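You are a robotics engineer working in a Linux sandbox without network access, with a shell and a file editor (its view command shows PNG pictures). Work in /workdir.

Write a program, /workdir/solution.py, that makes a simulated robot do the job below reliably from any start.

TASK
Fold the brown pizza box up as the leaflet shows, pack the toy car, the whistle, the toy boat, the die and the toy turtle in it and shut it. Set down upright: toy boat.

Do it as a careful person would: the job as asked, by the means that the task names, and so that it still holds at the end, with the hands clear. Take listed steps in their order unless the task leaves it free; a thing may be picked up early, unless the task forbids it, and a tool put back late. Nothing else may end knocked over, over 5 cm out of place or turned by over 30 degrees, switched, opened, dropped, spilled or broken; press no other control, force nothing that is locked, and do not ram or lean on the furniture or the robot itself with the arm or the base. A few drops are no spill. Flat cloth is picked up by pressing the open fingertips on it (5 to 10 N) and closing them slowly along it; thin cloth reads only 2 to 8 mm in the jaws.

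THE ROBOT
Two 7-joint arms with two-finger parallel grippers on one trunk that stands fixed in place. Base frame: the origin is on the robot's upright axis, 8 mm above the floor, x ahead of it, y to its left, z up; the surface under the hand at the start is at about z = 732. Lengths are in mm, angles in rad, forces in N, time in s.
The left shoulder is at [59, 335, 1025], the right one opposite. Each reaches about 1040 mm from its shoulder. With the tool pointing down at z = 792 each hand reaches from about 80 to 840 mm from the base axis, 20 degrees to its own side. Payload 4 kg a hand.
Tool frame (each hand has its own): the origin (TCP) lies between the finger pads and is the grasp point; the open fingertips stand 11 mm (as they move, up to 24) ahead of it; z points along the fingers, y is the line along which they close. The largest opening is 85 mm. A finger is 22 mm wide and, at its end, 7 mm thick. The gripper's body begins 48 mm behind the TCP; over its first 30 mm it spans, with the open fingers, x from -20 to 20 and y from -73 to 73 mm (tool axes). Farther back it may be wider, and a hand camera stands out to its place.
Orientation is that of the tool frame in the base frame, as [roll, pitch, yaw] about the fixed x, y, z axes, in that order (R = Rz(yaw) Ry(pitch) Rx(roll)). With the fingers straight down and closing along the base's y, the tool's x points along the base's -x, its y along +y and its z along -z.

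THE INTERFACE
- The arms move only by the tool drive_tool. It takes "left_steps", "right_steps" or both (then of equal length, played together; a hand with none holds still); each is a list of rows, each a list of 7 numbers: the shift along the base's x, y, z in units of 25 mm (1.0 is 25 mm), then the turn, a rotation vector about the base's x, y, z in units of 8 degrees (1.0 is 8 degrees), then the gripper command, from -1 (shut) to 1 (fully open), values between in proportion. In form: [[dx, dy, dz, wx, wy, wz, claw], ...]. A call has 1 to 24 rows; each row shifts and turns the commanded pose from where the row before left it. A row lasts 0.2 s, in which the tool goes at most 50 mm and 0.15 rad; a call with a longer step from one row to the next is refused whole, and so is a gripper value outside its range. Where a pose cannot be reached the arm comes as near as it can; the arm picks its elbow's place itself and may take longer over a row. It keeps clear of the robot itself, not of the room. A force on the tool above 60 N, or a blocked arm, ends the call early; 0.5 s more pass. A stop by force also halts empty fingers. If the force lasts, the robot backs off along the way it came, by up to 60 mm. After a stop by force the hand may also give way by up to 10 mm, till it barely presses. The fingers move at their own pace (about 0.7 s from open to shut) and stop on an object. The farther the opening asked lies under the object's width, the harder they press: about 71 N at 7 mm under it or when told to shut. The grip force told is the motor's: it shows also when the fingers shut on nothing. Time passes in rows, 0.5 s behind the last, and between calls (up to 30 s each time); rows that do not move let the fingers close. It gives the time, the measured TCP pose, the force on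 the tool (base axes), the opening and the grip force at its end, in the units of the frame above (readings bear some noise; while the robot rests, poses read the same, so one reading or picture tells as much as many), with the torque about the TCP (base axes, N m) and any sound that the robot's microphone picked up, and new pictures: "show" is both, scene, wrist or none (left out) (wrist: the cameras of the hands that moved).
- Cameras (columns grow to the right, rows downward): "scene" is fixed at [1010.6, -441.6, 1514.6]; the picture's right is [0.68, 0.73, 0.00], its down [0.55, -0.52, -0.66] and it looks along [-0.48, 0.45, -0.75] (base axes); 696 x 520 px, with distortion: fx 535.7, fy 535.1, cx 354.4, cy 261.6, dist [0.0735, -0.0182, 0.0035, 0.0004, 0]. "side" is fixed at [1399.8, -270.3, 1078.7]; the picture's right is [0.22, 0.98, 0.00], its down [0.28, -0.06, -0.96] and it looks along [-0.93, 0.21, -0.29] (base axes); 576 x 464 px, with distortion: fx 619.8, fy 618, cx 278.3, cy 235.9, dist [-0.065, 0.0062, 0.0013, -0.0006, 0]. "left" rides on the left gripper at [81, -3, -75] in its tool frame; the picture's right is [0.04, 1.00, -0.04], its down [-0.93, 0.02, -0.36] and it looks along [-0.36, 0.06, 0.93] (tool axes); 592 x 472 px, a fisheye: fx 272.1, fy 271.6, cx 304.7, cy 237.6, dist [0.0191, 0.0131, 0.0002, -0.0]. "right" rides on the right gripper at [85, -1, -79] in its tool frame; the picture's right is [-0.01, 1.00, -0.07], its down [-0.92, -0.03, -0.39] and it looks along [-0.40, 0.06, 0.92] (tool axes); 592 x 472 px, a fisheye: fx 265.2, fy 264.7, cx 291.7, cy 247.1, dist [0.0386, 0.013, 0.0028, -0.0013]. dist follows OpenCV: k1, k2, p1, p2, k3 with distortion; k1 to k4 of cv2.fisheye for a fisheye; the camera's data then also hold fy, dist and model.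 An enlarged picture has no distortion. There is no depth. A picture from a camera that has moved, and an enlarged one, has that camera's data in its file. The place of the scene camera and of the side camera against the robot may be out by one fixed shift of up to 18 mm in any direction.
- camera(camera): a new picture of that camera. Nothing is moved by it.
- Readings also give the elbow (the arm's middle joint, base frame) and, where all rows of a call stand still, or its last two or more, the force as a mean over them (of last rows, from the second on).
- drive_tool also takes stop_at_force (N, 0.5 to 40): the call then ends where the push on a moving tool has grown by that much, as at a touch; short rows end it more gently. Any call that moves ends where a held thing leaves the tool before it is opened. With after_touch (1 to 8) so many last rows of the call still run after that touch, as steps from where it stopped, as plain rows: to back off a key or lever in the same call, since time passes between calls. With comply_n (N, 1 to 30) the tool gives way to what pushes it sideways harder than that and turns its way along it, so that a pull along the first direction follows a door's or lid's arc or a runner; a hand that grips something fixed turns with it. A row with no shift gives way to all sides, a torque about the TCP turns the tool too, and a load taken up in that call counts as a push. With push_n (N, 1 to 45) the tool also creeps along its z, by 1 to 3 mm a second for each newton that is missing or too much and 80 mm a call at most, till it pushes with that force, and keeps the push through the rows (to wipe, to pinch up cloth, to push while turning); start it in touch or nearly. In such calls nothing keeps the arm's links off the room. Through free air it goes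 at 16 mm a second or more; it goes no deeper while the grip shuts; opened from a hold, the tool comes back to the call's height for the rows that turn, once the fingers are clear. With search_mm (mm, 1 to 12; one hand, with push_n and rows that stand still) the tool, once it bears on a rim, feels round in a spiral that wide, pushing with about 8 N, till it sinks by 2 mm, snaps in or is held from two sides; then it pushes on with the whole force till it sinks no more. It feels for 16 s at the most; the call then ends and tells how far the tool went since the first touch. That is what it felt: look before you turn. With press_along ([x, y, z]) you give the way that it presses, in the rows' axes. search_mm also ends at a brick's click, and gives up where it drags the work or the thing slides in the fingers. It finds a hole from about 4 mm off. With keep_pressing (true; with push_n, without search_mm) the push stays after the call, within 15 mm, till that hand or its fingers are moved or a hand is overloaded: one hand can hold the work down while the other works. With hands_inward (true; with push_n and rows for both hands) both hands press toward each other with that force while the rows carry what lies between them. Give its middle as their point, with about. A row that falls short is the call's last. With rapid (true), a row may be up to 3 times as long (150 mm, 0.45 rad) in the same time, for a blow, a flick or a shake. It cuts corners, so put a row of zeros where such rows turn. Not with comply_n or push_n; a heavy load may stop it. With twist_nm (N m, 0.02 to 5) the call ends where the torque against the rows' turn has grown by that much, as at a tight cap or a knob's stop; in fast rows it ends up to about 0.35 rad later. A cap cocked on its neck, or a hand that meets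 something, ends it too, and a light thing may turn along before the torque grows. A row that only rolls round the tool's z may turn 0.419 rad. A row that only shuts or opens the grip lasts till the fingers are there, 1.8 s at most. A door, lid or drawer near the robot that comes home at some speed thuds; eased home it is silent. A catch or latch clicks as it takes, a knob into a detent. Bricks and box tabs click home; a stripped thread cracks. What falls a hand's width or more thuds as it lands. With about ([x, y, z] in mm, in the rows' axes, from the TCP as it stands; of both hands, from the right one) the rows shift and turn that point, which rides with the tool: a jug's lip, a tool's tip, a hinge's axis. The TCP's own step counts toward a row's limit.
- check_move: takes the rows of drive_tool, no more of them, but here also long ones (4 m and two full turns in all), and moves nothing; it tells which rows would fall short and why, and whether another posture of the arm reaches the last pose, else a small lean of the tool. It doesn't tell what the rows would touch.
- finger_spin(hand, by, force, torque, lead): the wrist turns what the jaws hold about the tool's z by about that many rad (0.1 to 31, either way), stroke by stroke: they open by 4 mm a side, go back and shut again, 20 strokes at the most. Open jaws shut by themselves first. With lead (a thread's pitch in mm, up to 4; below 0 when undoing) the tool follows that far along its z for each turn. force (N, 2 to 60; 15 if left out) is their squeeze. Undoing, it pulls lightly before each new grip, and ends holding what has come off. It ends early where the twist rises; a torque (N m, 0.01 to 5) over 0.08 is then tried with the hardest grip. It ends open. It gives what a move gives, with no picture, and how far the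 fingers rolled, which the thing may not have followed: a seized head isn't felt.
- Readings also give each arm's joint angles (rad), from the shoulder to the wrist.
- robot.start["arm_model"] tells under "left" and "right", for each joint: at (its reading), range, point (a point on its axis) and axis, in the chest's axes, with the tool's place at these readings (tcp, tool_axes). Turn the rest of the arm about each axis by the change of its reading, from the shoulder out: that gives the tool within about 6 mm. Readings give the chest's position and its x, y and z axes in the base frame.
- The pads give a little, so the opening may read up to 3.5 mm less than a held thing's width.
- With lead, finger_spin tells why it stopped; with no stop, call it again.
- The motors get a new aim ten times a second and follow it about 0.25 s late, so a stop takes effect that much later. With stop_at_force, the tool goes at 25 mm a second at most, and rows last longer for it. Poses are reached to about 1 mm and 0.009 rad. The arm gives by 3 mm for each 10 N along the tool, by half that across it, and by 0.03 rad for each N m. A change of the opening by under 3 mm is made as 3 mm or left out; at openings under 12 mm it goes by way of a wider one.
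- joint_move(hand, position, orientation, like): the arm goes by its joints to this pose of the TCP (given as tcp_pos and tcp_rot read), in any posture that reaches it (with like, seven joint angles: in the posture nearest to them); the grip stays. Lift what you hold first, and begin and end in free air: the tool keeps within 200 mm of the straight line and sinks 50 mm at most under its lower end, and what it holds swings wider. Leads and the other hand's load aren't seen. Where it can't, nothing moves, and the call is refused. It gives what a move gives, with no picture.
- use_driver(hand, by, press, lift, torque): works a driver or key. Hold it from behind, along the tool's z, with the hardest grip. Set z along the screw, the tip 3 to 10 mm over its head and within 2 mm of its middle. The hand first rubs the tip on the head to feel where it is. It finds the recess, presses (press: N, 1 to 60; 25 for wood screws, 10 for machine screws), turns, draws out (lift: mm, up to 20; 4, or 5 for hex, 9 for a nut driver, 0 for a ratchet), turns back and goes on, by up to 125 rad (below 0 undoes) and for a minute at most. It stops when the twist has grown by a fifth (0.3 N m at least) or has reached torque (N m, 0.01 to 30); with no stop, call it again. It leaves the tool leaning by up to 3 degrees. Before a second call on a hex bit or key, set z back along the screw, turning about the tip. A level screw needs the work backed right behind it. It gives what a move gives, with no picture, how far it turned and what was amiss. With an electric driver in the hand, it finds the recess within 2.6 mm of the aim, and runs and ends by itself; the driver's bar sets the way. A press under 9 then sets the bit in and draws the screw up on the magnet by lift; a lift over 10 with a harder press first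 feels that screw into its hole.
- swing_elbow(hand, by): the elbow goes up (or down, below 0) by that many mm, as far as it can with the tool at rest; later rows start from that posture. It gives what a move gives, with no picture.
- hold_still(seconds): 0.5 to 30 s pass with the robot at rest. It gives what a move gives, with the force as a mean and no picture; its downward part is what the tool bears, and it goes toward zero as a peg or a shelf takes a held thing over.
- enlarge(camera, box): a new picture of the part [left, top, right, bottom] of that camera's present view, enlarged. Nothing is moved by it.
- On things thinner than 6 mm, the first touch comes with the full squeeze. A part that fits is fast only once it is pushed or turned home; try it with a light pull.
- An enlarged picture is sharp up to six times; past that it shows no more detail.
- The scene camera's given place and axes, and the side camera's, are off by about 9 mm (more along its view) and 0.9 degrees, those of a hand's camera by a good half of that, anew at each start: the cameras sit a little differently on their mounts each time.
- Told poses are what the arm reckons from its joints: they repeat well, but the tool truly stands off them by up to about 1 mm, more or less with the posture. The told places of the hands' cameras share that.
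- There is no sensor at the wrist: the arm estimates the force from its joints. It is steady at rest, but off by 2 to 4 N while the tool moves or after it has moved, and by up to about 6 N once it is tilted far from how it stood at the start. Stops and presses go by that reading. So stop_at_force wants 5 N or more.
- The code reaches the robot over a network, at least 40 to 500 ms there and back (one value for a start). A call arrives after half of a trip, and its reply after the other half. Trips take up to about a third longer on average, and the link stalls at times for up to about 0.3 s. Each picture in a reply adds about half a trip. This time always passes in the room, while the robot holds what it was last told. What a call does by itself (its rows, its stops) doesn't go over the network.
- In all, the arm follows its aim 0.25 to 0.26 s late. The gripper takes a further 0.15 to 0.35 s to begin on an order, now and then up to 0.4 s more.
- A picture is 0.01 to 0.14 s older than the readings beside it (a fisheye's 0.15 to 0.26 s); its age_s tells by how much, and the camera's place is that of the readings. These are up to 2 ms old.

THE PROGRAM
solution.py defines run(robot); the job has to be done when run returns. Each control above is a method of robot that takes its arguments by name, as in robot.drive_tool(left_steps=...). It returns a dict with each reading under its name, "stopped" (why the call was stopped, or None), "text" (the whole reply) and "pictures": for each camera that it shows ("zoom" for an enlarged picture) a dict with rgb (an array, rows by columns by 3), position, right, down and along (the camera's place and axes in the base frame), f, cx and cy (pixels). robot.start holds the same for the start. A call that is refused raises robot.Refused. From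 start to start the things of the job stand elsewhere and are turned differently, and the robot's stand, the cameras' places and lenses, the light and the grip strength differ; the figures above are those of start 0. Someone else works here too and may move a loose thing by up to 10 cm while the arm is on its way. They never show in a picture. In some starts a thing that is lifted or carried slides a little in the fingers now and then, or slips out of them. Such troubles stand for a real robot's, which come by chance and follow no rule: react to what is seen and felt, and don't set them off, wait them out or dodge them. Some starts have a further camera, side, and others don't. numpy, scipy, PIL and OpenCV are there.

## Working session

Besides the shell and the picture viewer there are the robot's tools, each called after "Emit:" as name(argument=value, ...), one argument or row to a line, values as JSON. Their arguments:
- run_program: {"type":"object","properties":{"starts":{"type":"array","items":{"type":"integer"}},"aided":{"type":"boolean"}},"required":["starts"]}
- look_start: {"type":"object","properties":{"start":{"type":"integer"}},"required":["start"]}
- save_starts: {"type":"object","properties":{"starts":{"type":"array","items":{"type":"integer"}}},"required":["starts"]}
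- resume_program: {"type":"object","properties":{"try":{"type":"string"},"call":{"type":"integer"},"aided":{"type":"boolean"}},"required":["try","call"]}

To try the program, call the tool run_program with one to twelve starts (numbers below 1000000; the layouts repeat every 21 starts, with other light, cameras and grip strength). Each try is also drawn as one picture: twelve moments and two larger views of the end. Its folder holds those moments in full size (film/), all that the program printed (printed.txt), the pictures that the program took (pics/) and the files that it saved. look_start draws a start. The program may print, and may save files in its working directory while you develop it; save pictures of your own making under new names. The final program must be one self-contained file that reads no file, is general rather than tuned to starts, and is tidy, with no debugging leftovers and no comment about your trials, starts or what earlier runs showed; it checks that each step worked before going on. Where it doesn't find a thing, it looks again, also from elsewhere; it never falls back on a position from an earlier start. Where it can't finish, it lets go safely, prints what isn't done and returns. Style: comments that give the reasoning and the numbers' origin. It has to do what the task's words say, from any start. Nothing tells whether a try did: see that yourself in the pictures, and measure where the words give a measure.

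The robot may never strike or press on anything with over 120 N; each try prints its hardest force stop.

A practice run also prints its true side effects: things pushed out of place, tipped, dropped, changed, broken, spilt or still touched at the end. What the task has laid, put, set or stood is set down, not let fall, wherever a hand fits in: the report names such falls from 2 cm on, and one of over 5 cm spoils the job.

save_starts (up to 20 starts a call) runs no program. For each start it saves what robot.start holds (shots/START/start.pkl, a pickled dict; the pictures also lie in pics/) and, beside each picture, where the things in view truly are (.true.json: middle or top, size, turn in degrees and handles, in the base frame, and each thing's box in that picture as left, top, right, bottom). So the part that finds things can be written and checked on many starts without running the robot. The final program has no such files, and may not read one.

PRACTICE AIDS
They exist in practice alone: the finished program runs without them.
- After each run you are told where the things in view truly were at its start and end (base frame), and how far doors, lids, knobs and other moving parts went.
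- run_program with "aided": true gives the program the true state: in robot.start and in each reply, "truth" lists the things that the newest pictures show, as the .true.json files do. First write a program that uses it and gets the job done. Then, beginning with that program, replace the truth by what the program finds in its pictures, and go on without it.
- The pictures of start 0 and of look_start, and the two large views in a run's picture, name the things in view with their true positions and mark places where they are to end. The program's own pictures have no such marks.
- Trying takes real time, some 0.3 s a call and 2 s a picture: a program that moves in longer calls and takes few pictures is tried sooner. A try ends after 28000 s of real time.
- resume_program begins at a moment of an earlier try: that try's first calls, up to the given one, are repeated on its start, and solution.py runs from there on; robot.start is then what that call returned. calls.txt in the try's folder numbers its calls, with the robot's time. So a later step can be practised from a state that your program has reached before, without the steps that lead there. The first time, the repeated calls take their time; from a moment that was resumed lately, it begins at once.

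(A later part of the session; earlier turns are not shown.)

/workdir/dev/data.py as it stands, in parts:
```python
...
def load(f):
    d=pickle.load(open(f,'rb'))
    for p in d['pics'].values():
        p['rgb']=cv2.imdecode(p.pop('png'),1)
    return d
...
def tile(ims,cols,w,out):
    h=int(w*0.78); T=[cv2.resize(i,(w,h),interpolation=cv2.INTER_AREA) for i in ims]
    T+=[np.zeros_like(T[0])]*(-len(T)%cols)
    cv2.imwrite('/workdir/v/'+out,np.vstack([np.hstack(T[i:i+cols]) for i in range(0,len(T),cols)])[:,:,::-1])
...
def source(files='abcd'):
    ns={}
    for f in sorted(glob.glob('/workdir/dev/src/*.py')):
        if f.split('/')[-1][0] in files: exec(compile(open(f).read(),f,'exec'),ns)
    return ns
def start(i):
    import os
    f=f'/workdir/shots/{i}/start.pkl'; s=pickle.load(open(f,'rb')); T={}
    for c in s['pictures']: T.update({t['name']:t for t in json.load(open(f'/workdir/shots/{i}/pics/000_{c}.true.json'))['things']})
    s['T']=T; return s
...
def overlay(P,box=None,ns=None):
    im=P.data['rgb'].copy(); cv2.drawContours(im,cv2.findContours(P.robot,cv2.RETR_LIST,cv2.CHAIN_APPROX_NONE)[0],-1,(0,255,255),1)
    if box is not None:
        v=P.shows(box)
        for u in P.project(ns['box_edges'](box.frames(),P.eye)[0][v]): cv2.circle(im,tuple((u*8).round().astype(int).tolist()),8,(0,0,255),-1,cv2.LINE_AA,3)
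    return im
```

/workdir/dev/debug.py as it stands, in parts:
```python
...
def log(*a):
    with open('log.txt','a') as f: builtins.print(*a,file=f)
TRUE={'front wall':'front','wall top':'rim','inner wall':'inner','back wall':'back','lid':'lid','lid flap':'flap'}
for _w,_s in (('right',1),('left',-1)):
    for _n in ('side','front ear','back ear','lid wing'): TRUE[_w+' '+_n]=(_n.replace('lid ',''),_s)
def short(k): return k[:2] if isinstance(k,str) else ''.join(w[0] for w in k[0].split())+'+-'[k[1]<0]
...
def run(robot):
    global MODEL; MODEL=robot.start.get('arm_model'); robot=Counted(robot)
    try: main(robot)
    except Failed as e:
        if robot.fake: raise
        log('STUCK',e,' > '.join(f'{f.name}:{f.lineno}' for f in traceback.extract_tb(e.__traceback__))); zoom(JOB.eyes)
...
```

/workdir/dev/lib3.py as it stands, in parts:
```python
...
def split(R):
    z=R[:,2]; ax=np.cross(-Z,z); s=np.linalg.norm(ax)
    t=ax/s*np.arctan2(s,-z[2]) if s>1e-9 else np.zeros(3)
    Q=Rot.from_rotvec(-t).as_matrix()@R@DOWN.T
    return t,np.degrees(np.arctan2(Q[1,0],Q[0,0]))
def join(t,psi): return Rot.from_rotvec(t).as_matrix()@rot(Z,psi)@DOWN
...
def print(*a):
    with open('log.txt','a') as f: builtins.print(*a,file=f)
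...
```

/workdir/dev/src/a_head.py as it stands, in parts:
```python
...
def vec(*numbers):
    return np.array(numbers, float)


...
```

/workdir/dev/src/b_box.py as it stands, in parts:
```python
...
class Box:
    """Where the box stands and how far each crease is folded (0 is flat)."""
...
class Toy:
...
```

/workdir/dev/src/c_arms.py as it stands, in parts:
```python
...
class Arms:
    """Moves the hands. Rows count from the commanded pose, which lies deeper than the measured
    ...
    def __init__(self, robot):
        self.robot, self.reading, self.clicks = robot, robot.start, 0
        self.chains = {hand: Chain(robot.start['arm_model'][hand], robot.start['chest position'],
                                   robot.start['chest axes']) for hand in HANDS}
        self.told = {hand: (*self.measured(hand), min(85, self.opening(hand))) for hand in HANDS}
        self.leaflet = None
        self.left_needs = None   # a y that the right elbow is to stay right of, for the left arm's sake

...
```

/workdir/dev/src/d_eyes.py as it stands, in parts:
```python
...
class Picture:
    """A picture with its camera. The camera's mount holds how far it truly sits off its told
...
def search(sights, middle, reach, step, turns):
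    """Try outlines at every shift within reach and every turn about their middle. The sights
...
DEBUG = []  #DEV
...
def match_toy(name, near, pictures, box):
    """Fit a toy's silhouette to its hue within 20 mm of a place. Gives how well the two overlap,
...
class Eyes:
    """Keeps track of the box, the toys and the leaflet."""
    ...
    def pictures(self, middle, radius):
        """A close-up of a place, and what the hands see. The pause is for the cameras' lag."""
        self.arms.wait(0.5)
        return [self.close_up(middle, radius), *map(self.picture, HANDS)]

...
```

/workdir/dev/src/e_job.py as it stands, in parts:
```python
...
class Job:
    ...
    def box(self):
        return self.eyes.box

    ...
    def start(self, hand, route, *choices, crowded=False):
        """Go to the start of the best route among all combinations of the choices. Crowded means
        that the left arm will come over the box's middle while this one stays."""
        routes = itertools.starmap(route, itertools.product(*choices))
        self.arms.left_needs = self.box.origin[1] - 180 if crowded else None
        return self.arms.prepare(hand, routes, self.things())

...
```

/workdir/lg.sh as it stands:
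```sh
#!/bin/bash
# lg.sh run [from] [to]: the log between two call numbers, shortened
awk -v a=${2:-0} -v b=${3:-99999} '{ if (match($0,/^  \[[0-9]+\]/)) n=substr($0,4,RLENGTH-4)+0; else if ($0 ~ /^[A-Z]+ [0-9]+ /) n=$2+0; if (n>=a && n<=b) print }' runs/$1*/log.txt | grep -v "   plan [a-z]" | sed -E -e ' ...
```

```bash
cd /workdir; cat > dev/summ.py <<'E'
"""summ.py run...: only what is off in the logs"""
import sys,re,glob,numpy as np
for pat in sys.argv[1:]:
  for f in sorted(glob.glob(f'/workdir/runs/{pat}*/log.txt')):
    print('==',f.split('/')[-2]); ag=[]; sc=[]; folds=[]
    for l in open(f):
        l=re.sub(r' +',' ',l.rstrip()).replace('[ ','['); show=False
        if l.startswith('LOOK'):
            a=max(map(float,re.search(r'ag\[([^]]*)\]',l).group(1).split())); ag.append(a)
            m=re.search(r'err\[([^]]*)\] (\S+)',l)
            show=a<42 or 'FAILED' in l or m and (np.hypot(*map(float,m.group(1).split()))>3 or abs(float(m.group(2)))>1.5)
            for n,a,b in re.findall(r' (\S+)=(-?\d+)(?:/(-?\d+))?',l):
                if n!='ba': folds.append(f'{n}={a}'+('/'+b if b else ''))
                elif b and abs(int(a)-int(b))>6: show=True
        elif l.startswith(('TOYS','CAL')):
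            m=re.search(r' s(\d\.\d+)',l)
            if m: sc.append(float(m.group(1)))
            bad=[x[0] for x in re.findall(r'((\w+)\[[^]]*\] \S+ err\[([^]]*)\] (\S+) t(\S+))',l) if np.hypot(*map(float,x[2].split()))>4 or abs(float(x[3]))>12 or x[4]!='0']
            if bad or 'MISSING' in l or m and sc[-1]<0.6: print(' '.join(l.split()[:2]),*bad,l[m.start():] if m else '')
        elif l.startswith(('RETRY','STUCK')) or 'FAILED' in l or l.startswith(' !') and 'click, click' not in l and 'as much as was asked' not in l: show=True
        if show: print(l[:190])
    print('  least ag',min(ag,default=0),'toy',min(sc,default=0),' '.join(folds))
E
python3 dev/summ.py 038
```

```text
== 038_start105
TOYS 55  s0.87 MISSING ['toy car']
RETRY pinch_wing ('right',) it did not come out right
LOOK 475 758s cpu3 [574.4 -136.3 732.1] 90.2 ag[48.] err[-0.6 -2.3] 0.2 ba=48/40
LOOK 483 768s cpu4 [574.4 -135.4 732.1] 90.4 ag[49.] err[-0.6 -1.4] 0.4 ba=52/40
RETRY tuck_lid () it did not come out right
LOOK 547 883s cpu5 [576. -136.9 732.1] 92.6 ag[52.] err[-4. -1.9] -1.4 ba=102/87 li=76/94
  least ag 48.0 toy 0.77 s+=82/84 s-=82/82 be-=88/90 fe-=82/80 be+=90/90 fe+=84/84 s+=82/84 s-=88/90 fr=88/85 fr=90/89 fl=68/70 w+=58/58 w+=90/83 w-=60/58 w-=82/83 w-=82/83 w-=94/96 li=80/94 li=76/94
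== 038_start115
TOYS 55 car[410. -17.] 120 err[-3. -3.] 10 t0 stle[594. -90.] 348 err[63. -76.] 4 t0  s0.85
LOOK 301 572s cpu5 [561.2 -239.4 734.3] 88.6 ag[40.] err[0.2 -2.4] -1.4 ba=28 w-=88/84
TOYS 368  s0.48 MISSING ['whistle']
TOYS 374  s0.30 MISSING ['whistle']
TOYS 380  s0.30 MISSING ['whistle']
TOYS 386  s0.37 MISSING ['whistle']
RETRY pack_toy ('whistle',) the whistle is not to be seen <lambda>:1886 > unpacked:1882 > find_toys:1244
TOYS 396  s0.34 MISSING ['whistle']
TOYS 402  s0.35 MISSING ['whistle']
TOYS 408  s0.30 MISSING ['whistle']
TOYS 414  s0.47 MISSING ['whistle']
RETRY pack_toy ('whistle',) the whistle is not to be seen <lambda>:1886 > unpacked:1882 > find_toys:1244
TOYS 424  s0.33 MISSING ['whistle']
TOYS 430  s0.36 MISSING ['whistle']
TOYS 436  s0.29 MISSING ['whistle']
TOYS 442  s0.47 MISSING ['whistle']
RETRY pack_toy ('whistle',) the whistle is not to be seen <lambda>:1886 > unpacked:1882 > find_toys:1244
TOYS 452  s0.34 MISSING ['whistle']
TOYS 458  s0.35 MISSING ['whistle']
TOYS 464  s0.30 MISSING ['whistle']
TOYS 470  s0.47 MISSING ['whistle']
RETRY pack_toy ('whistle',) the whistle is not to be seen <lambda>:1886 > unpacked:1882 > find_toys:1244
TOYS 480  s0.32 MISSING ['whistle']
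TOYS 486  s0.35 MISSING ['whistle']
TOYS 492  s0.31 MISSING ['whistle']
TOYS 498  s0.46 MISSING ['whistle']
RETRY pack_toy ('whistle',) the whistle is not to be seen <lambda>:1886 > unpacked:1882 > find_toys:1244
  least ag 40.0 toy 0.29 s-=84/85 s+=84/83 be+=90/89 fe+=84/83 be-=88/90 fe-=82/83 s-=84/85 s+=90/90 fr=92/86 fr=92/89 fl=68/71 w+=58/57 w+=90/84 w-=58/58 w-=88/84
== 038_start122
TOYS 57 rtle[326. 28.] 312 err[-4. -8.] 53 t0  s0.88 MISSING ['whistle']
LOOK 83 154s cpu1 [541.9 -172.7 730.4] -98.0 ag[59.] err[-2.1 2.3] -1.0 s-=88/85
LOOK 200 327s cpu0 [543.8 -178.8 730.4] -96.8 ag[66.] err[-1.2 -2.8] 0.2
RETRY pinch_wing ('right',) it did not come out right
RETRY pack_toy ('whistle',) the right hand did not get hold of the whistle pack_toy:1851 > take_toy:1843 > pinch:1157
LOOK 540 888s cpu2 [564.9 -186.8 730.4] 90.9 ag[53.] err[-3.1 -0.8] -0.1 ba=40/39
  least ag 46.0 toy 0.73 s+=86/87 s-=88/85 be-=90/90 fe-=84/83 be+=88/90 fe+=86/84 s+=86/87 s-=90/90 fr=90/86 fr=92/89 fl=66/70 w+=54/58 w+=92/88 w-=58/58 w-=82/84 w-=82/84 w-=96/97 li=86/94
== 038_start124
TOYS 27 boat[820. 0.] 68 err[0. -5.] -7 t0  s0.86
TOYS 55 boat[820. 0.] 68 err[0. -5.] -7 t0  s0.86 MISSING ['whistle']
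TOYS 203 boat[820. 0.] 68 err[0. -5.] -7 t0  s0.86
RETRY pinch_wing ('left',) it did not come out right
RETRY pinch_wing ('right',) it did not come out right
TOYS 356 car[303. -131.] 356 err[-13. -5.] 32 t0  s0.81
TOYS 428 boat[821. 0.] 68 err[1. -5.] -7 t0  s0.81
LOOK 442 753s cpu1 [572.8 -161.1 734.9] 90.4 ag[56.] err[-0.2 0.9] -0.6 ba=32/39
  least ag 45.0 toy 0.76 s+=84/85 s-=84/82 be-=88/88 fe-=86/84 be+=88/90 fe+=84/82 s+=84/86 s-=88/90 fr=90/86 fr=92/89 fl=66/70 w+=58/58 w+=86/87 w+=84/87 w+=94/93 w-=58/58 w-=86/86 w-=86/86 w-=96/94 li=90/94
```

```bash
cd /workdir && for r in 105 115 122 124; do ./lg.sh 038_start$r | grep -E "pinch_wing.* (w\+|w-)=1[2-7]" | sed -E 's/fr=.*fl=[0-9]+//'; done; ./lg.sh 038_start122 | grep -B14 -A22 "RETRY pack" | grep -vE "hover" | sed -E 's/box\[.*//'; ./lg.sh 038_start105 440 | grep -E "LOOK|tuck_lid|!|RETRY" | sed -E 's/fr=[0-9]+ ri=[0-9]+ in=[0-9]+//' | head -30
```

```text
 [238] pinch_wing<square_wing l [65.1 75.1 153.1] err [2.4 -3.1 0.7] F [6.2 1.4 0.8] g 12.4 box[579, -139, 735] 91 t1  w+=142
 [276] pinch_wing<square_wing r [-66.5 78.5 154.6] err [-3.8 0.3 2.2] F [-3.4 0.7 0.8] g 12.4 box[578, -131, 735] 88 t1  w-=142
 [303] pinch_wing<square_wing r [-65.7 80.5 153.2] err [-3.5 1.8 1. ] F [-3.2 1.9 -0.1] g 7.6 box[577, -132, 735] 89 t0  w-=162
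 [253] pinch_wing<square_wing l [64.9 77.8 153. ] err [2.2 -0.4 0.6] F [2.8 1.6 -1.3] g 12.6 box[560, -239, 737] 91 t1  w+=144
 [292] pinch_wing<square_wing r [-65.9 76.3 152.7] err [-3.2 -1.9 0.4] F [-3.1 0.1 3.3] g 12.9 box[561, -235, 737] 89 t0  w-=143
 [240] pinch_wing<square_wing l [65.2 78.5 153.9] err [2.5 0.3 1.5] F [5.2 0.7 0.1] g 12.8 box[571, -188, 734] 91 t1  w+=149
 [277] pinch_wing<square_wing r [-64.6 76.6 153.1] err [-1.9 -1.6 0.7] F [-6.5 -1.8 0.3] g 12.4 box[569, -182, 734] 89 t1  w-=143
 [305] pinch_wing<square_wing r [-63.8 78.7 153.4] err [-1.6 0.1 1.1] F [-4. -1.1 -1. ] g 8.4 box[567, -184, 733] 89 t0  w-=163
 [248] pinch_wing<square_wing l [64. 77.4 151.9] err [1.3 -0.8 -0.5] F [-0.1 -1.7 -0.4] g 13.3 box[573, -164, 737] 91 t0  w+=148
 [277] pinch_wing<square_wing l [63.8 77.3 153.2] err [1.5 -1.3 1. ] F [1.8 -2.1 1.6] g 10.5 box[573, -164, 737] 91 t0  w+=156
 [314] pinch_wing<square_wing r [-62.5 78.3 153.4] err [0.2 0.1 1. ] F [-3.9 1.9 1.9] g 13.9 box[571, -159, 737] 89 t0  w-=147
 [341] pinch_wing<square_wing r [-61.2 78.1 153. ] err [1. -0.6 0.8] F [-2.6 2.2 1.7] g 11.2 box[572, -160, 737] 90 t0  w-=159
LOOK 342 651s cpu1 [568. -186.6 730.4] 90.3 ag[55.] err[0. -0.6] 0.3 ba=39/41 
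 [343] pack_toy<pack l [28.8 -32.6 25.6] err [-0.3 -0.2 0.1] F [-0.1 2.2 1.3] g 27.6 
 [344] pack_toy<pack l [29. -32.3 12.9] err [-0.1 0.2 -0.6] F [2.3 -0.6 1. ] g 27.6 
 [345] pack_toy<pack l [28.4 -32.8 13.5] err [-0.7 -0.4 0. ] F [-0.4 -0.4 0.8] g 36.9 
 [346] pack_toy<pack l [28.8 -32.3 75.6] err [-0.3 0.1 0.1] F [1.8 0.2 1.3] g 36.9 
LOOK 350 660s cpu1 [567.4 -186.2 730.4] 90.6 ag[56.] err[-0.6 -0.2] 0.6 ba=39/40 
TOYS 354 663s cpu0 car[599. -156.] 0 err[1. 2.] 0 t0 s0.79 
 packed toy car [44.4 63. ]
TOYS 358 666s cpu0 stle[443. 32.] 132 err[-2. -2.] 2 t0 s0.90 
 [365] take_toy<pack_toy r [220. 120.8 72.5] err [0.5 -1. -0.5] F [-1. -1.2 -0.2] g 41.6 
TOYS 369 686s cpu0 stle[443. 32.] 128 err[-2. -2.] -2 t0 s0.84 
 [370] take_toy<pack_toy r [219.3 121.2 2.6] err [-0.2 -0.7 -0.4] F [0.4 -1.8 -1.1] g 41.6 
 [371] pinch<take_toy r [219.2 121.3 3. ] err [-0.3 -0.5 0. ] F [-0.7 -1.5 -2.7] g 0.0 
RETRY pack_toy ('whistle',) the right hand did not get hold of the whistle pack_toy:1851 > take_toy:1843 > pinch:1157
 [372] draw_back<clear_hands r [219.1 121. 73.4] err [-0.5 -0.8 0.4] F [-1.5 -2.5 -1.1] g 0.0 
LOOK 379 702s cpu1 [567. -186.1 730.4] 90.6 ag[62.] err[-1. -0.1] 0.6 ba=39 
TOYS 383 705s cpu1 stle[442. -38.] 152 err[-1. -1.] 1 t0 s0.90 
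 packed whistle [172.7 144.5]
TOYS 387 708s cpu0 stle[442. -38.] 152 err[-1. -1.] 1 t0 s0.90 
 [390] take_toy<pack_toy r [147.1 122.6 72.3] err [-2.4 -0.5 -0.7] F [0.4 -0.6 0.3] g 41.6 
TOYS 394 720s cpu0 stle[442. -39.] 152 err[-1. -2.] 1 t0 s0.87 
 [395] take_toy<pack_toy r [147.4 122.3 2.7] err [-2.1 -0.8 -0.3] F [-1.2 -0.7 1.3] g 41.6 
 [396] pinch<take_toy r [147.3 122.2 3.5] err [-2.2 -0.9 0.5] F [-0.8 -1.3 0.7] g 25.2 
 [397] take_toy<pack_toy r [147.1 122. 73.7] err [-2.4 -1.2 0.7] F [-2.5 -0.9 -1.2] g 25.2 
 [398] carry<pack_toy r [37.5 39.4 69. ] err [-2.5 -1.3 0. ] F [-0.8 -1.3 -0.2] g 25.2 
LOOK 402 730s cpu1 [567.2 -186.1 730.4] 90.8 ag[53.] err[-0.8 -0.1] 0.8 ba=40/40 
 [403] pack_toy<pack r [37.3 39.5 18.2] err [-2.9 -1.2 -0.8] F [-1.4 -2.6 0.6] g 25.2 
 [404] pack_toy<pack r [37.5 39.8 6.7] err [-2.6 -0.9 -0.3] F [-1.1 -1. 0.4] g 25.2 
 [405] pack_toy<pack r [37.5 39.8 6.5] err [-2.6 -0.9 -0.5] F [-1.2 -0.8 0.6] g 34.4 
 [406] pack_toy<pack r [37.3 39.2 69.6] err [-2.8 -1.5 0.6] F [0.3 -0.2 -1.1] g 34.4 
LOOK 410 739s cpu1 [567.1 -186.2 730.4] 90.9 ag[55.] err[-0.9 -0.2] 0.9 ba=40/40 
TOYS 414 742s cpu0 stle[526. -148.] 180 err[-1. -1.] 1 t0 s0.89 
 packed whistle [51.5 59.3]
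LOOK 445 728s cpu4 [574.4 -134.4 732.1] 90.1 ag[52.] err[-0.6 -0.4] 0.1 ba=42 
LOOK 453 738s cpu1 [574.4 -134.3 732.1] 90.0 ag[55.] err[-0.6 -0.3] 0.0 ba=42 
LOOK 475 758s cpu3 [574.4 -136.3 732.1] 90.2 ag[48.] err[-0.6 -2.3] 0.2 ba=48/40 
LOOK 483 768s cpu4 [574.4 -135.4 732.1] 90.4 ag[49.] err[-0.6 -1.4] 0.4 ba=52/40 
LOOK 496 789s cpu3 [574.5 -134.6 732.1] 90.3 ag[51.] err[-0.5 -0.6] 0.3 ba=46 
 [506] hold_front<tuck_lid l [52.1 -76.3 79.4] err [0.1 1.7 -0.6] F [1.9 0.2 -1.1] g 36.4 box[575, -134, 734] 90 t0  ba=40
LOOK 510 805s cpu1 [574.3 -134.5 732.1] 90.1 ag[58.] err[-0.7 -0.5] 0.1 ba=41/40 
 [511] hold_front<tuck_lid l [52. -76.6 29.7] err [-0.1 1.5 -0.3] F [2.1 1.7 -0.3] g 36.4 box[575, -134, 734] 90 t0  ba=40
LOOK 516 810s cpu1 [571.8 -134. 732.1] 90.3 ag[54.] err[-1.2 -0. ] 0.3 ba=40/40 
 [520] tuck_lid<shut r [-119.6 210.4 88. ] err [0.4 0.7 0.8] F [-0.1 -1.1 0.2] g 0.0 box[573, -134, 734] 90 t0  fl=70 w-=96
 [521] tuck_lid<shut r [-70.1 46. 128.3] err [-0.1 -0.6 -0.1] F [-0.8 3. -0.3] g 0.0 box[574, -134, 735] 90 t1  li=26 fl=70 w+=83 w-=96
 [523] tuck_lid<shut r [0.4 -30.9 103.2] err [0.1 0.2 1.3] F [0.9 1.6 -0.3] g 71.2 box[573, -134, 734] 90 t0  li=58 fl=76 w+=93 w-=96
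 [526] tuck_lid<shut r [0.4 -41.7 77.5] err [0. -0.6 0.3] F [0.2 0.5 1.2] g 71.2 box[572, -136, 734] 94 t0  li=71 fl=74 w+=86 w-=96
 [528] back_up<tuck_lid l [108.8 170.7 109.8] err [-1.2 0.7 -0.2] F [0.8 0.9 0.3] g 70.0 box[572, -136, 734] 94 t0  li=70 fl=74 w+=86 w-=96
 [529] back_up<tuck_lid l [-0.5 113.5 19.4] err [-0.5 1.5 -0.6] F [0.5 1.8 0.3] g 70.0 box[572, -136, 734] 94 t0  ba=91 li=70 fl=74 w-=96
 [530] back_up<tuck_lid l [-0.2 94.8 19.7] err [-0.2 1.8 -0.3] F [0.3 2.7 0.5] g 70.0 box[573, -135, 734] 94 t0  ba=90 li=70 fl=75 w-=96
 [531] tuck_lid<shut r [0.2 -51.6 44.9] err [-0.1 -0.1 -0.1] F [-0.2 -1.3 1.9] g 82.0 box[579, -135, 734] 94 t0  ba=87 li=94 fl=85
 [532] tuck_lid<shut l [-0.5 114.1 20.1] err [-0.5 1.1 0.1] F [-0.1 1.1 -0.3] g 70.0 box[579, -135, 734] 94 t0  ba=87 li=94 fl=85
 [533] tuck_lid<shut l [-1.3 144.4 90.5] err [-1.3 1.4 0.5] F [0.8 1.8 0.1] g 70.0 box[579, -135, 734] 94 t0  li=94 fl=85 w-=96
 [536] tuck_lid<shut r [-0.3 -51.2 104.7] err [-0.6 0.3 -0.3] F [1.2 0.9 -2.3] g 82.0 box[580, -135, 734] 94 t0  li=94 fl=85 w-=96
LOOK 541 875s cpu5 [578.1 -134.5 732.1] 93.8 ag[60.] err[-1.9 0.5] -0.2 ba=89/87 li=80/94 
RETRY tuck_lid () it did not come out right 
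LOOK 547 883s cpu5 [576. -136.9 732.1] 92.6 ag[52.] err[-4. -1.9] -1.4 ba=102/87 li=76/94 
```

```bash
cd /workdir/dev && cat > rep.py <<'E'
"""replay helper: E,d=eyes_at(run,n)"""
from data import *
import sys,time,os
ns=source(); globals().update(ns)
TRUE={'front wall':'front','wall top':'rim','inner wall':'inner','back wall':'back','lid':'lid','lid flap':'flap'}
for _w,_s in (('right',1),('left',-1)):
    for _n in ('side','front ear','back ear','lid wing'): TRUE[_w+' '+_n]=(_n.replace('lid ',''),_s)
def short(k): return k[:2] if isinstance(k,str) else ''.join(w[0] for w in k[0].split())+'+-'[k[1]<0]
class R(Stub):
    def camera(s,camera): return dict(pictures={camera:s.pics[camera]})
    def enlarge(s,camera,box): return dict(pictures={'zoom':s.pics['scene']})
    def hold_still(s,seconds): return s.reading
ST=start(0)
def eyes_of(d):
    r=R(dict(ST,**d['reading'])); r.start['arm_model']=ST['arm_model']; r.pics,r.reading=d['pics'],d['reading']; arms=Arms(r); E=Eyes(r,arms)
    E.mounts=d['mounts']; E.box=Box(d['origin'],d['yaw'],d['folds']); E.toys={n:Toy(n,*v) for n,v in d['toys'].items()}; E.leaflet_foot=d['foot']
    E.whole_scene=Picture('scene',ST['pictures']['scene'],arms,E.mounts); return E
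def eyes_at(run,n):
    d=load(glob.glob(f'/workdir/runs/{run}*/look{n:03d}.pkl')[0]); return eyes_of(d),d
E
python3 - <<'E'
from rep import *
ims=[]
for n in (368,374):
    E,d=eyes_at('038_start115',n); T=d['truth']['whistle']; P=E.pictures(E.box.origin,100); DEBUG.clear()
    print(match_toy('whistle',vec(*T['centre']),P,E.box)[0],[round(float(x[2]),1) for x in DEBUG],T['centre'],E.toys.get('whistle') and E.toys['whistle'].foot)
    ims+=[P[0].data['rgb'],P[2].data['rgb']]+[np.hstack([a,np.dstack([b*255]*3).astype(np.uint8)]) for a,b,_ in (DEBUG[0],DEBUG[-1])]
tile(ims,4,400,'m1.png')
E
```

```text
0.27568059690619634 [4.7, 5.7, 4.9] [601.0, -198.0, 747.0] [ 603.1 -198.8  737.8]
0.31418689604195377 [4.8, 5.2, 4.4] [601.0, -198.0, 747.0] [ 603.1 -198.8  737.8]
```

View /workdir/v/m1.png

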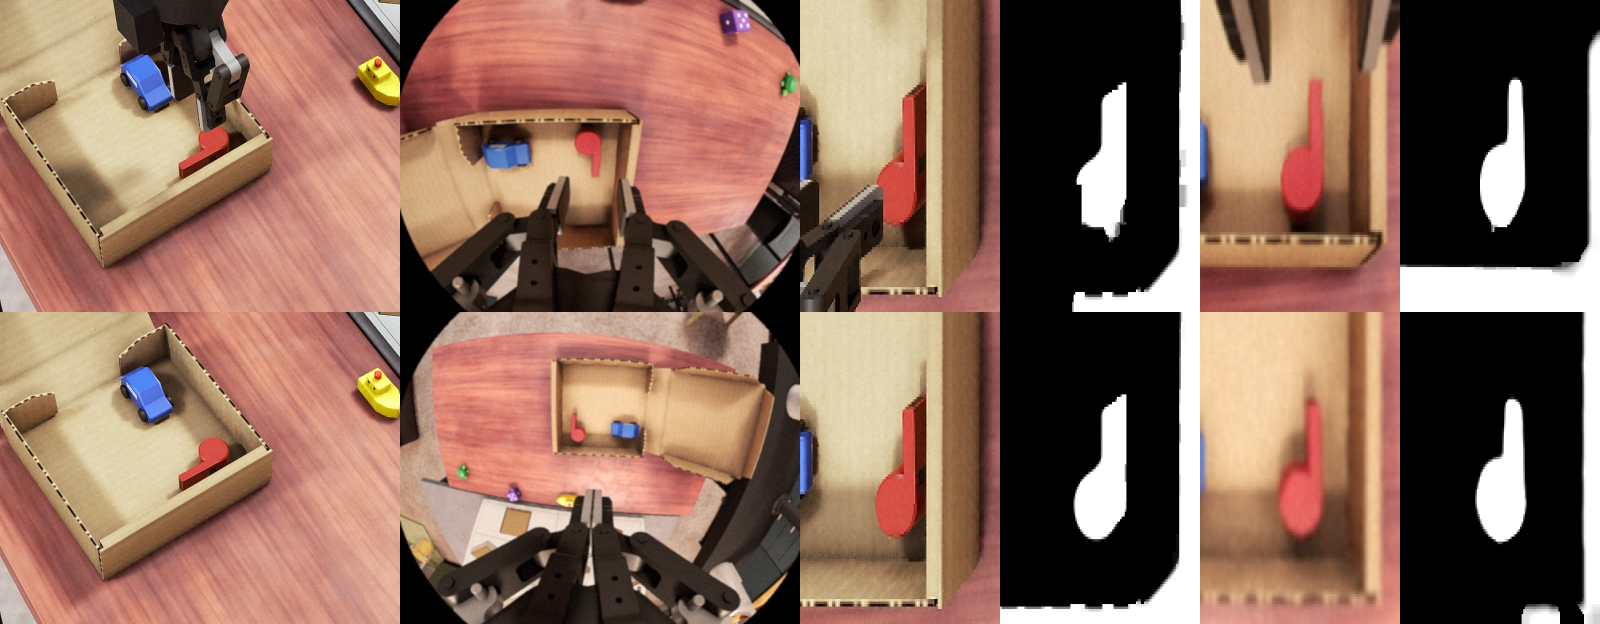

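```bash
cd /workdir/dev
python3 - <<'E'
from rep import *
ims=[]
for run,n in (('038_start105',541),('038_start122',565),('037',478)):
    E,d=eyes_at(run,n); b=d['truth']['brown pizza box']; P=E.pictures(E.box.origin,100)
    E.box=Box([*b['centre'][:2],E.box.origin[2]],b['yaw'],E.box.folds|dict(back=87,lid=94,flap=86))
    ims+=[P[0].data['rgb'],overlay(P[0],E.box,ns),P[1].data['rgb'],P[2].data['rgb']]
tile(ims,4,450,'m1.png')
E
```

```text
(no output)
```

View /workdir/v/m1.png

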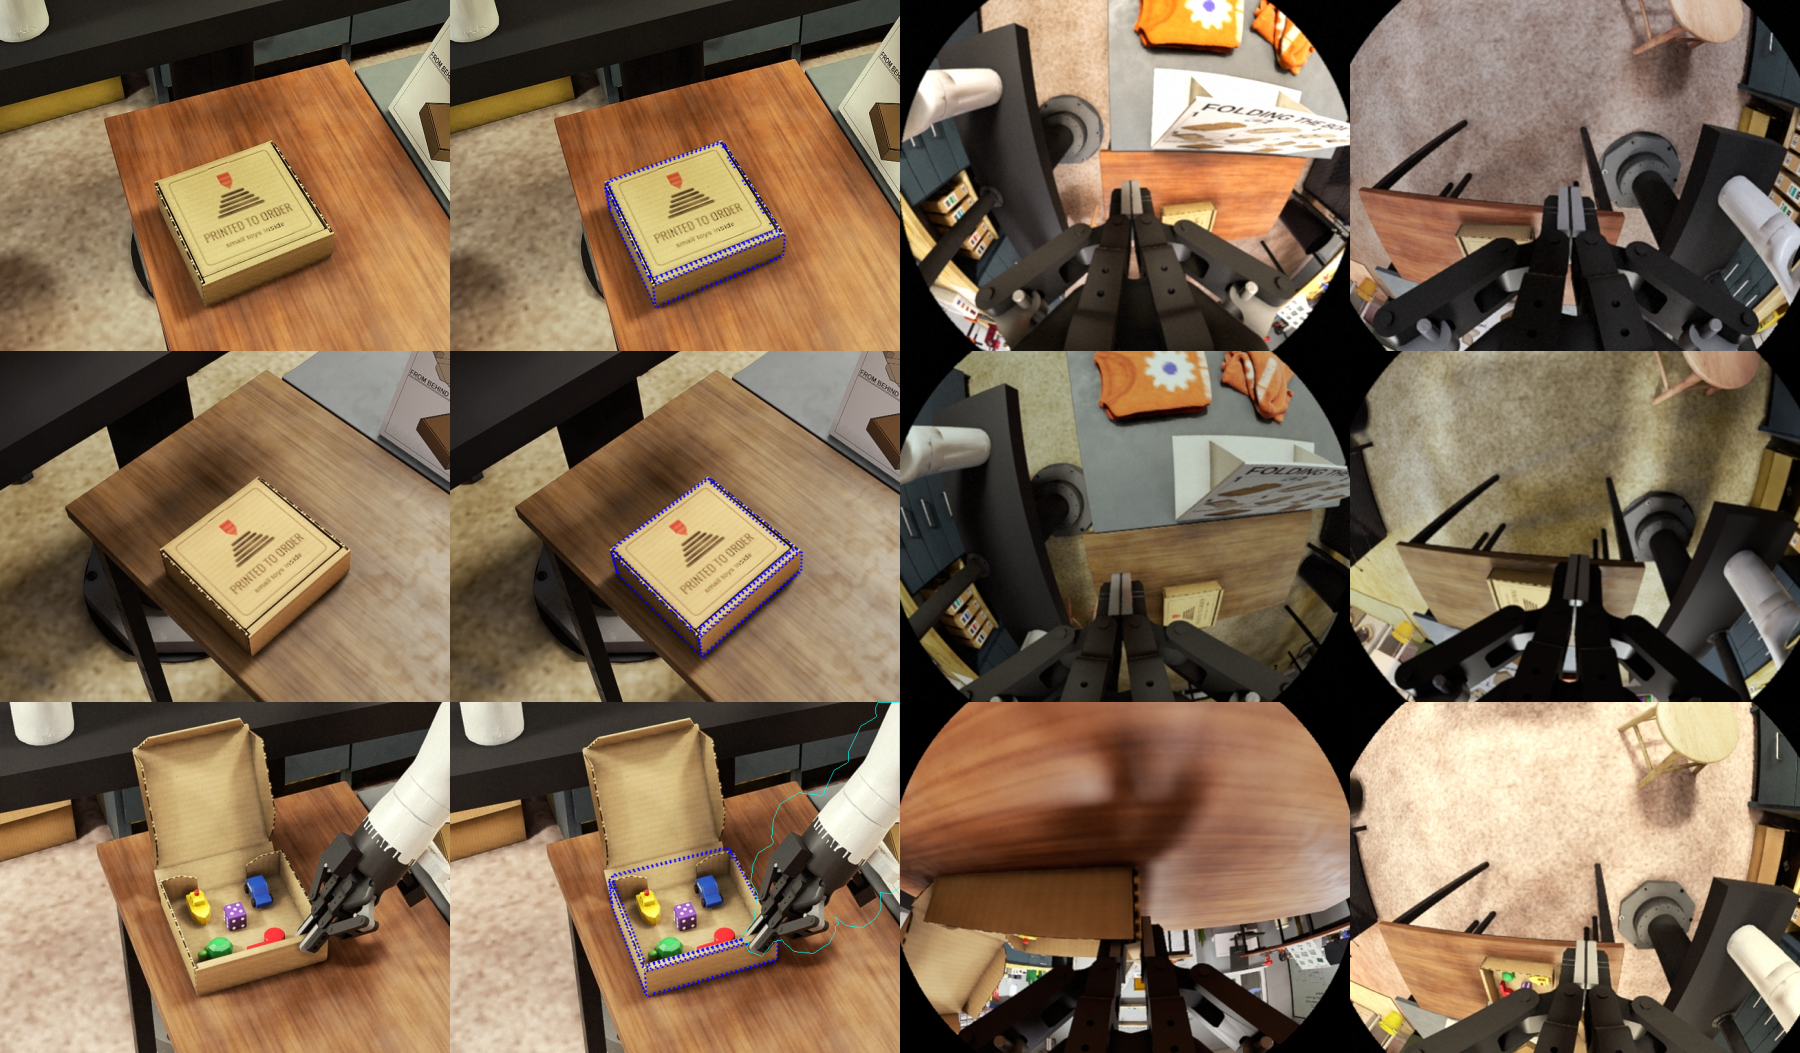

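Emit:
save_starts(
  starts=[1000,1001,1002,1003,1004,1005,1006,1007,1008,1009,1010,1011,1012,1013,1014,1015,1016,1017,1018,1019],
)

```text
shots/1000: start.pkl, pics/000_scene.true.json, pics/000_right.true.json, pics/000_left.true.json, pics/000_side.true.json
shots/1001: start.pkl, pics/000_scene.true.json, pics/000_right.true.json, pics/000_left.true.json, pics/000_side.true.json
shots/1002: start.pkl, pics/000_scene.true.json, pics/000_right.true.json, pics/000_left.true.json, pics/000_side.true.json
shots/1003: start.pkl, pics/000_scene.true.json, pics/000_right.true.json, pics/000_left.true.json, pics/000_side.true.json
shots/1004: start.pkl, pics/000_scene.true.json, pics/000_right.true.json, pics/000_left.true.json, pics/000_side.true.json
shots/1005: start.pkl, pics/000_scene.true.json, pics/000_right.true.json, pics/000_left.true.json, pics/000_side.true.json
shots/1006: start.pkl, pics/000_scene.true.json, pics/000_right.true.json, pics/000_left.true.json, pics/000_side.true.json
shots/1007: start.pkl, pics/000_scene.true.json, pics/000_right.true.json, pics/000_left.true.json, pics/000_side.true.json
shots/1008: start.pkl, pics/000_scene.true.json, pics/000_right.true.json, pics/000_left.true.json, pics/000_side.true.json
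shots/1009: start.pkl, pics/000_scene.true.json, pics/000_right.true.json, pics/000_left.true.json, pics/000_side.true.json
shots/1010: start.pkl, pics/000_scene.true.json, pics/000_right.true.json, pics/000_left.true.json, pics/000_side.true.json
shots/1011: start.pkl, pics/000_scene.true.json, pics/000_right.true.json, pics/000_left.true.json, pics/000_side.true.json
shots/1012: start.pkl, pics/000_scene.true.json, pics/000_right.true.json, pics/000_left.true.json, pics/000_side.true.json
shots/1013: start.pkl, pics/000_scene.true.json, pics/000_right.true.json, pics/000_left.true.json, pics/000_side.true.json
shots/1014: start.pkl, pics/000_scene.true.json, pics/000_right.true.json, pics/000_left.true.json, pics/000_side.true.json
shots/1015: start.pkl, pics/000_scene.true.json, pics/000_right.true.json, pics/000_left.true.json, pics/000_side.true.json
shots/1016: start.pkl, pics/000_scene.true.json, pics/000_right.true.json, pics/000_left.true.json, pics/000_side.true.json
shots/1017: start.pkl, pics/000_scene.true.json, pics/000_right.true.json, pics/000_left.true.json, pics/000_side.true.json
shots/1018: start.pkl, pics/000_scene.true.json, pics/000_right.true.json, pics/000_left.true.json, pics/000_side.true.json
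shots/1019: start.pkl, pics/000_scene.true.json, pics/000_right.true.json, pics/000_left.true.json, pics/000_side.true.json
```

Emit:
save_starts(
  starts=[1020,1021,1022,1023,1024,1025,1026,1027,1028,1029,1030,1031,1032,1033,1034,1035,1036,1037,1038,1039],
)

```text
shots/1020: start.pkl, pics/000_scene.true.json, pics/000_right.true.json, pics/000_left.true.json, pics/000_side.true.json
shots/1021: start.pkl, pics/000_scene.true.json, pics/000_right.true.json, pics/000_left.true.json, pics/000_side.true.json
shots/1022: start.pkl, pics/000_scene.true.json, pics/000_right.true.json, pics/000_left.true.json, pics/000_side.true.json
shots/1023: start.pkl, pics/000_scene.true.json, pics/000_right.true.json, pics/000_left.true.json, pics/000_side.true.json
shots/1024: start.pkl, pics/000_scene.true.json, pics/000_right.true.json, pics/000_left.true.json, pics/000_side.true.json
shots/1025: start.pkl, pics/000_scene.true.json, pics/000_right.true.json, pics/000_left.true.json, pics/000_side.true.json
shots/1026: start.pkl, pics/000_scene.true.json, pics/000_right.true.json, pics/000_left.true.json, pics/000_side.true.json
shots/1027: start.pkl, pics/000_scene.true.json, pics/000_right.true.json, pics/000_left.true.json, pics/000_side.true.json
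shots/1028: start.pkl, pics/000_scene.true.json, pics/000_right.true.json, pics/000_left.true.json, pics/000_side.true.json
shots/1029: start.pkl, pics/000_scene.true.json, pics/000_right.true.json, pics/000_left.true.json, pics/000_side.true.json
shots/1030: start.pkl, pics/000_scene.true.json, pics/000_right.true.json, pics/000_left.true.json, pics/000_side.true.json
shots/1031: start.pkl, pics/000_scene.true.json, pics/000_right.true.json, pics/000_left.true.json, pics/000_side.true.json
shots/1032: start.pkl, pics/000_scene.true.json, pics/000_right.true.json, pics/000_left.true.json, pics/000_side.true.json
shots/1033: start.pkl, pics/000_scene.true.json, pics/000_right.true.json, pics/000_left.true.json, pics/000_side.true.json
shots/1034: start.pkl, pics/000_scene.true.json, pics/000_right.true.json, pics/000_left.true.json, pics/000_side.true.json
shots/1035: start.pkl, pics/000_scene.true.json, pics/000_right.true.json, pics/000_left.true.json, pics/000_side.true.json
shots/1036: start.pkl, pics/000_scene.true.json, pics/000_right.true.json, pics/000_left.true.json, pics/000_side.true.json
shots/1037: start.pkl, pics/000_scene.true.json, pics/000_right.true.json, pics/000_left.true.json, pics/000_side.true.json
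shots/1038: start.pkl, pics/000_scene.true.json, pics/000_right.true.json, pics/000_left.true.json, pics/000_side.true.json
shots/1039: start.pkl, pics/000_scene.true.json, pics/000_right.true.json, pics/000_left.true.json, pics/000_side.true.json
```

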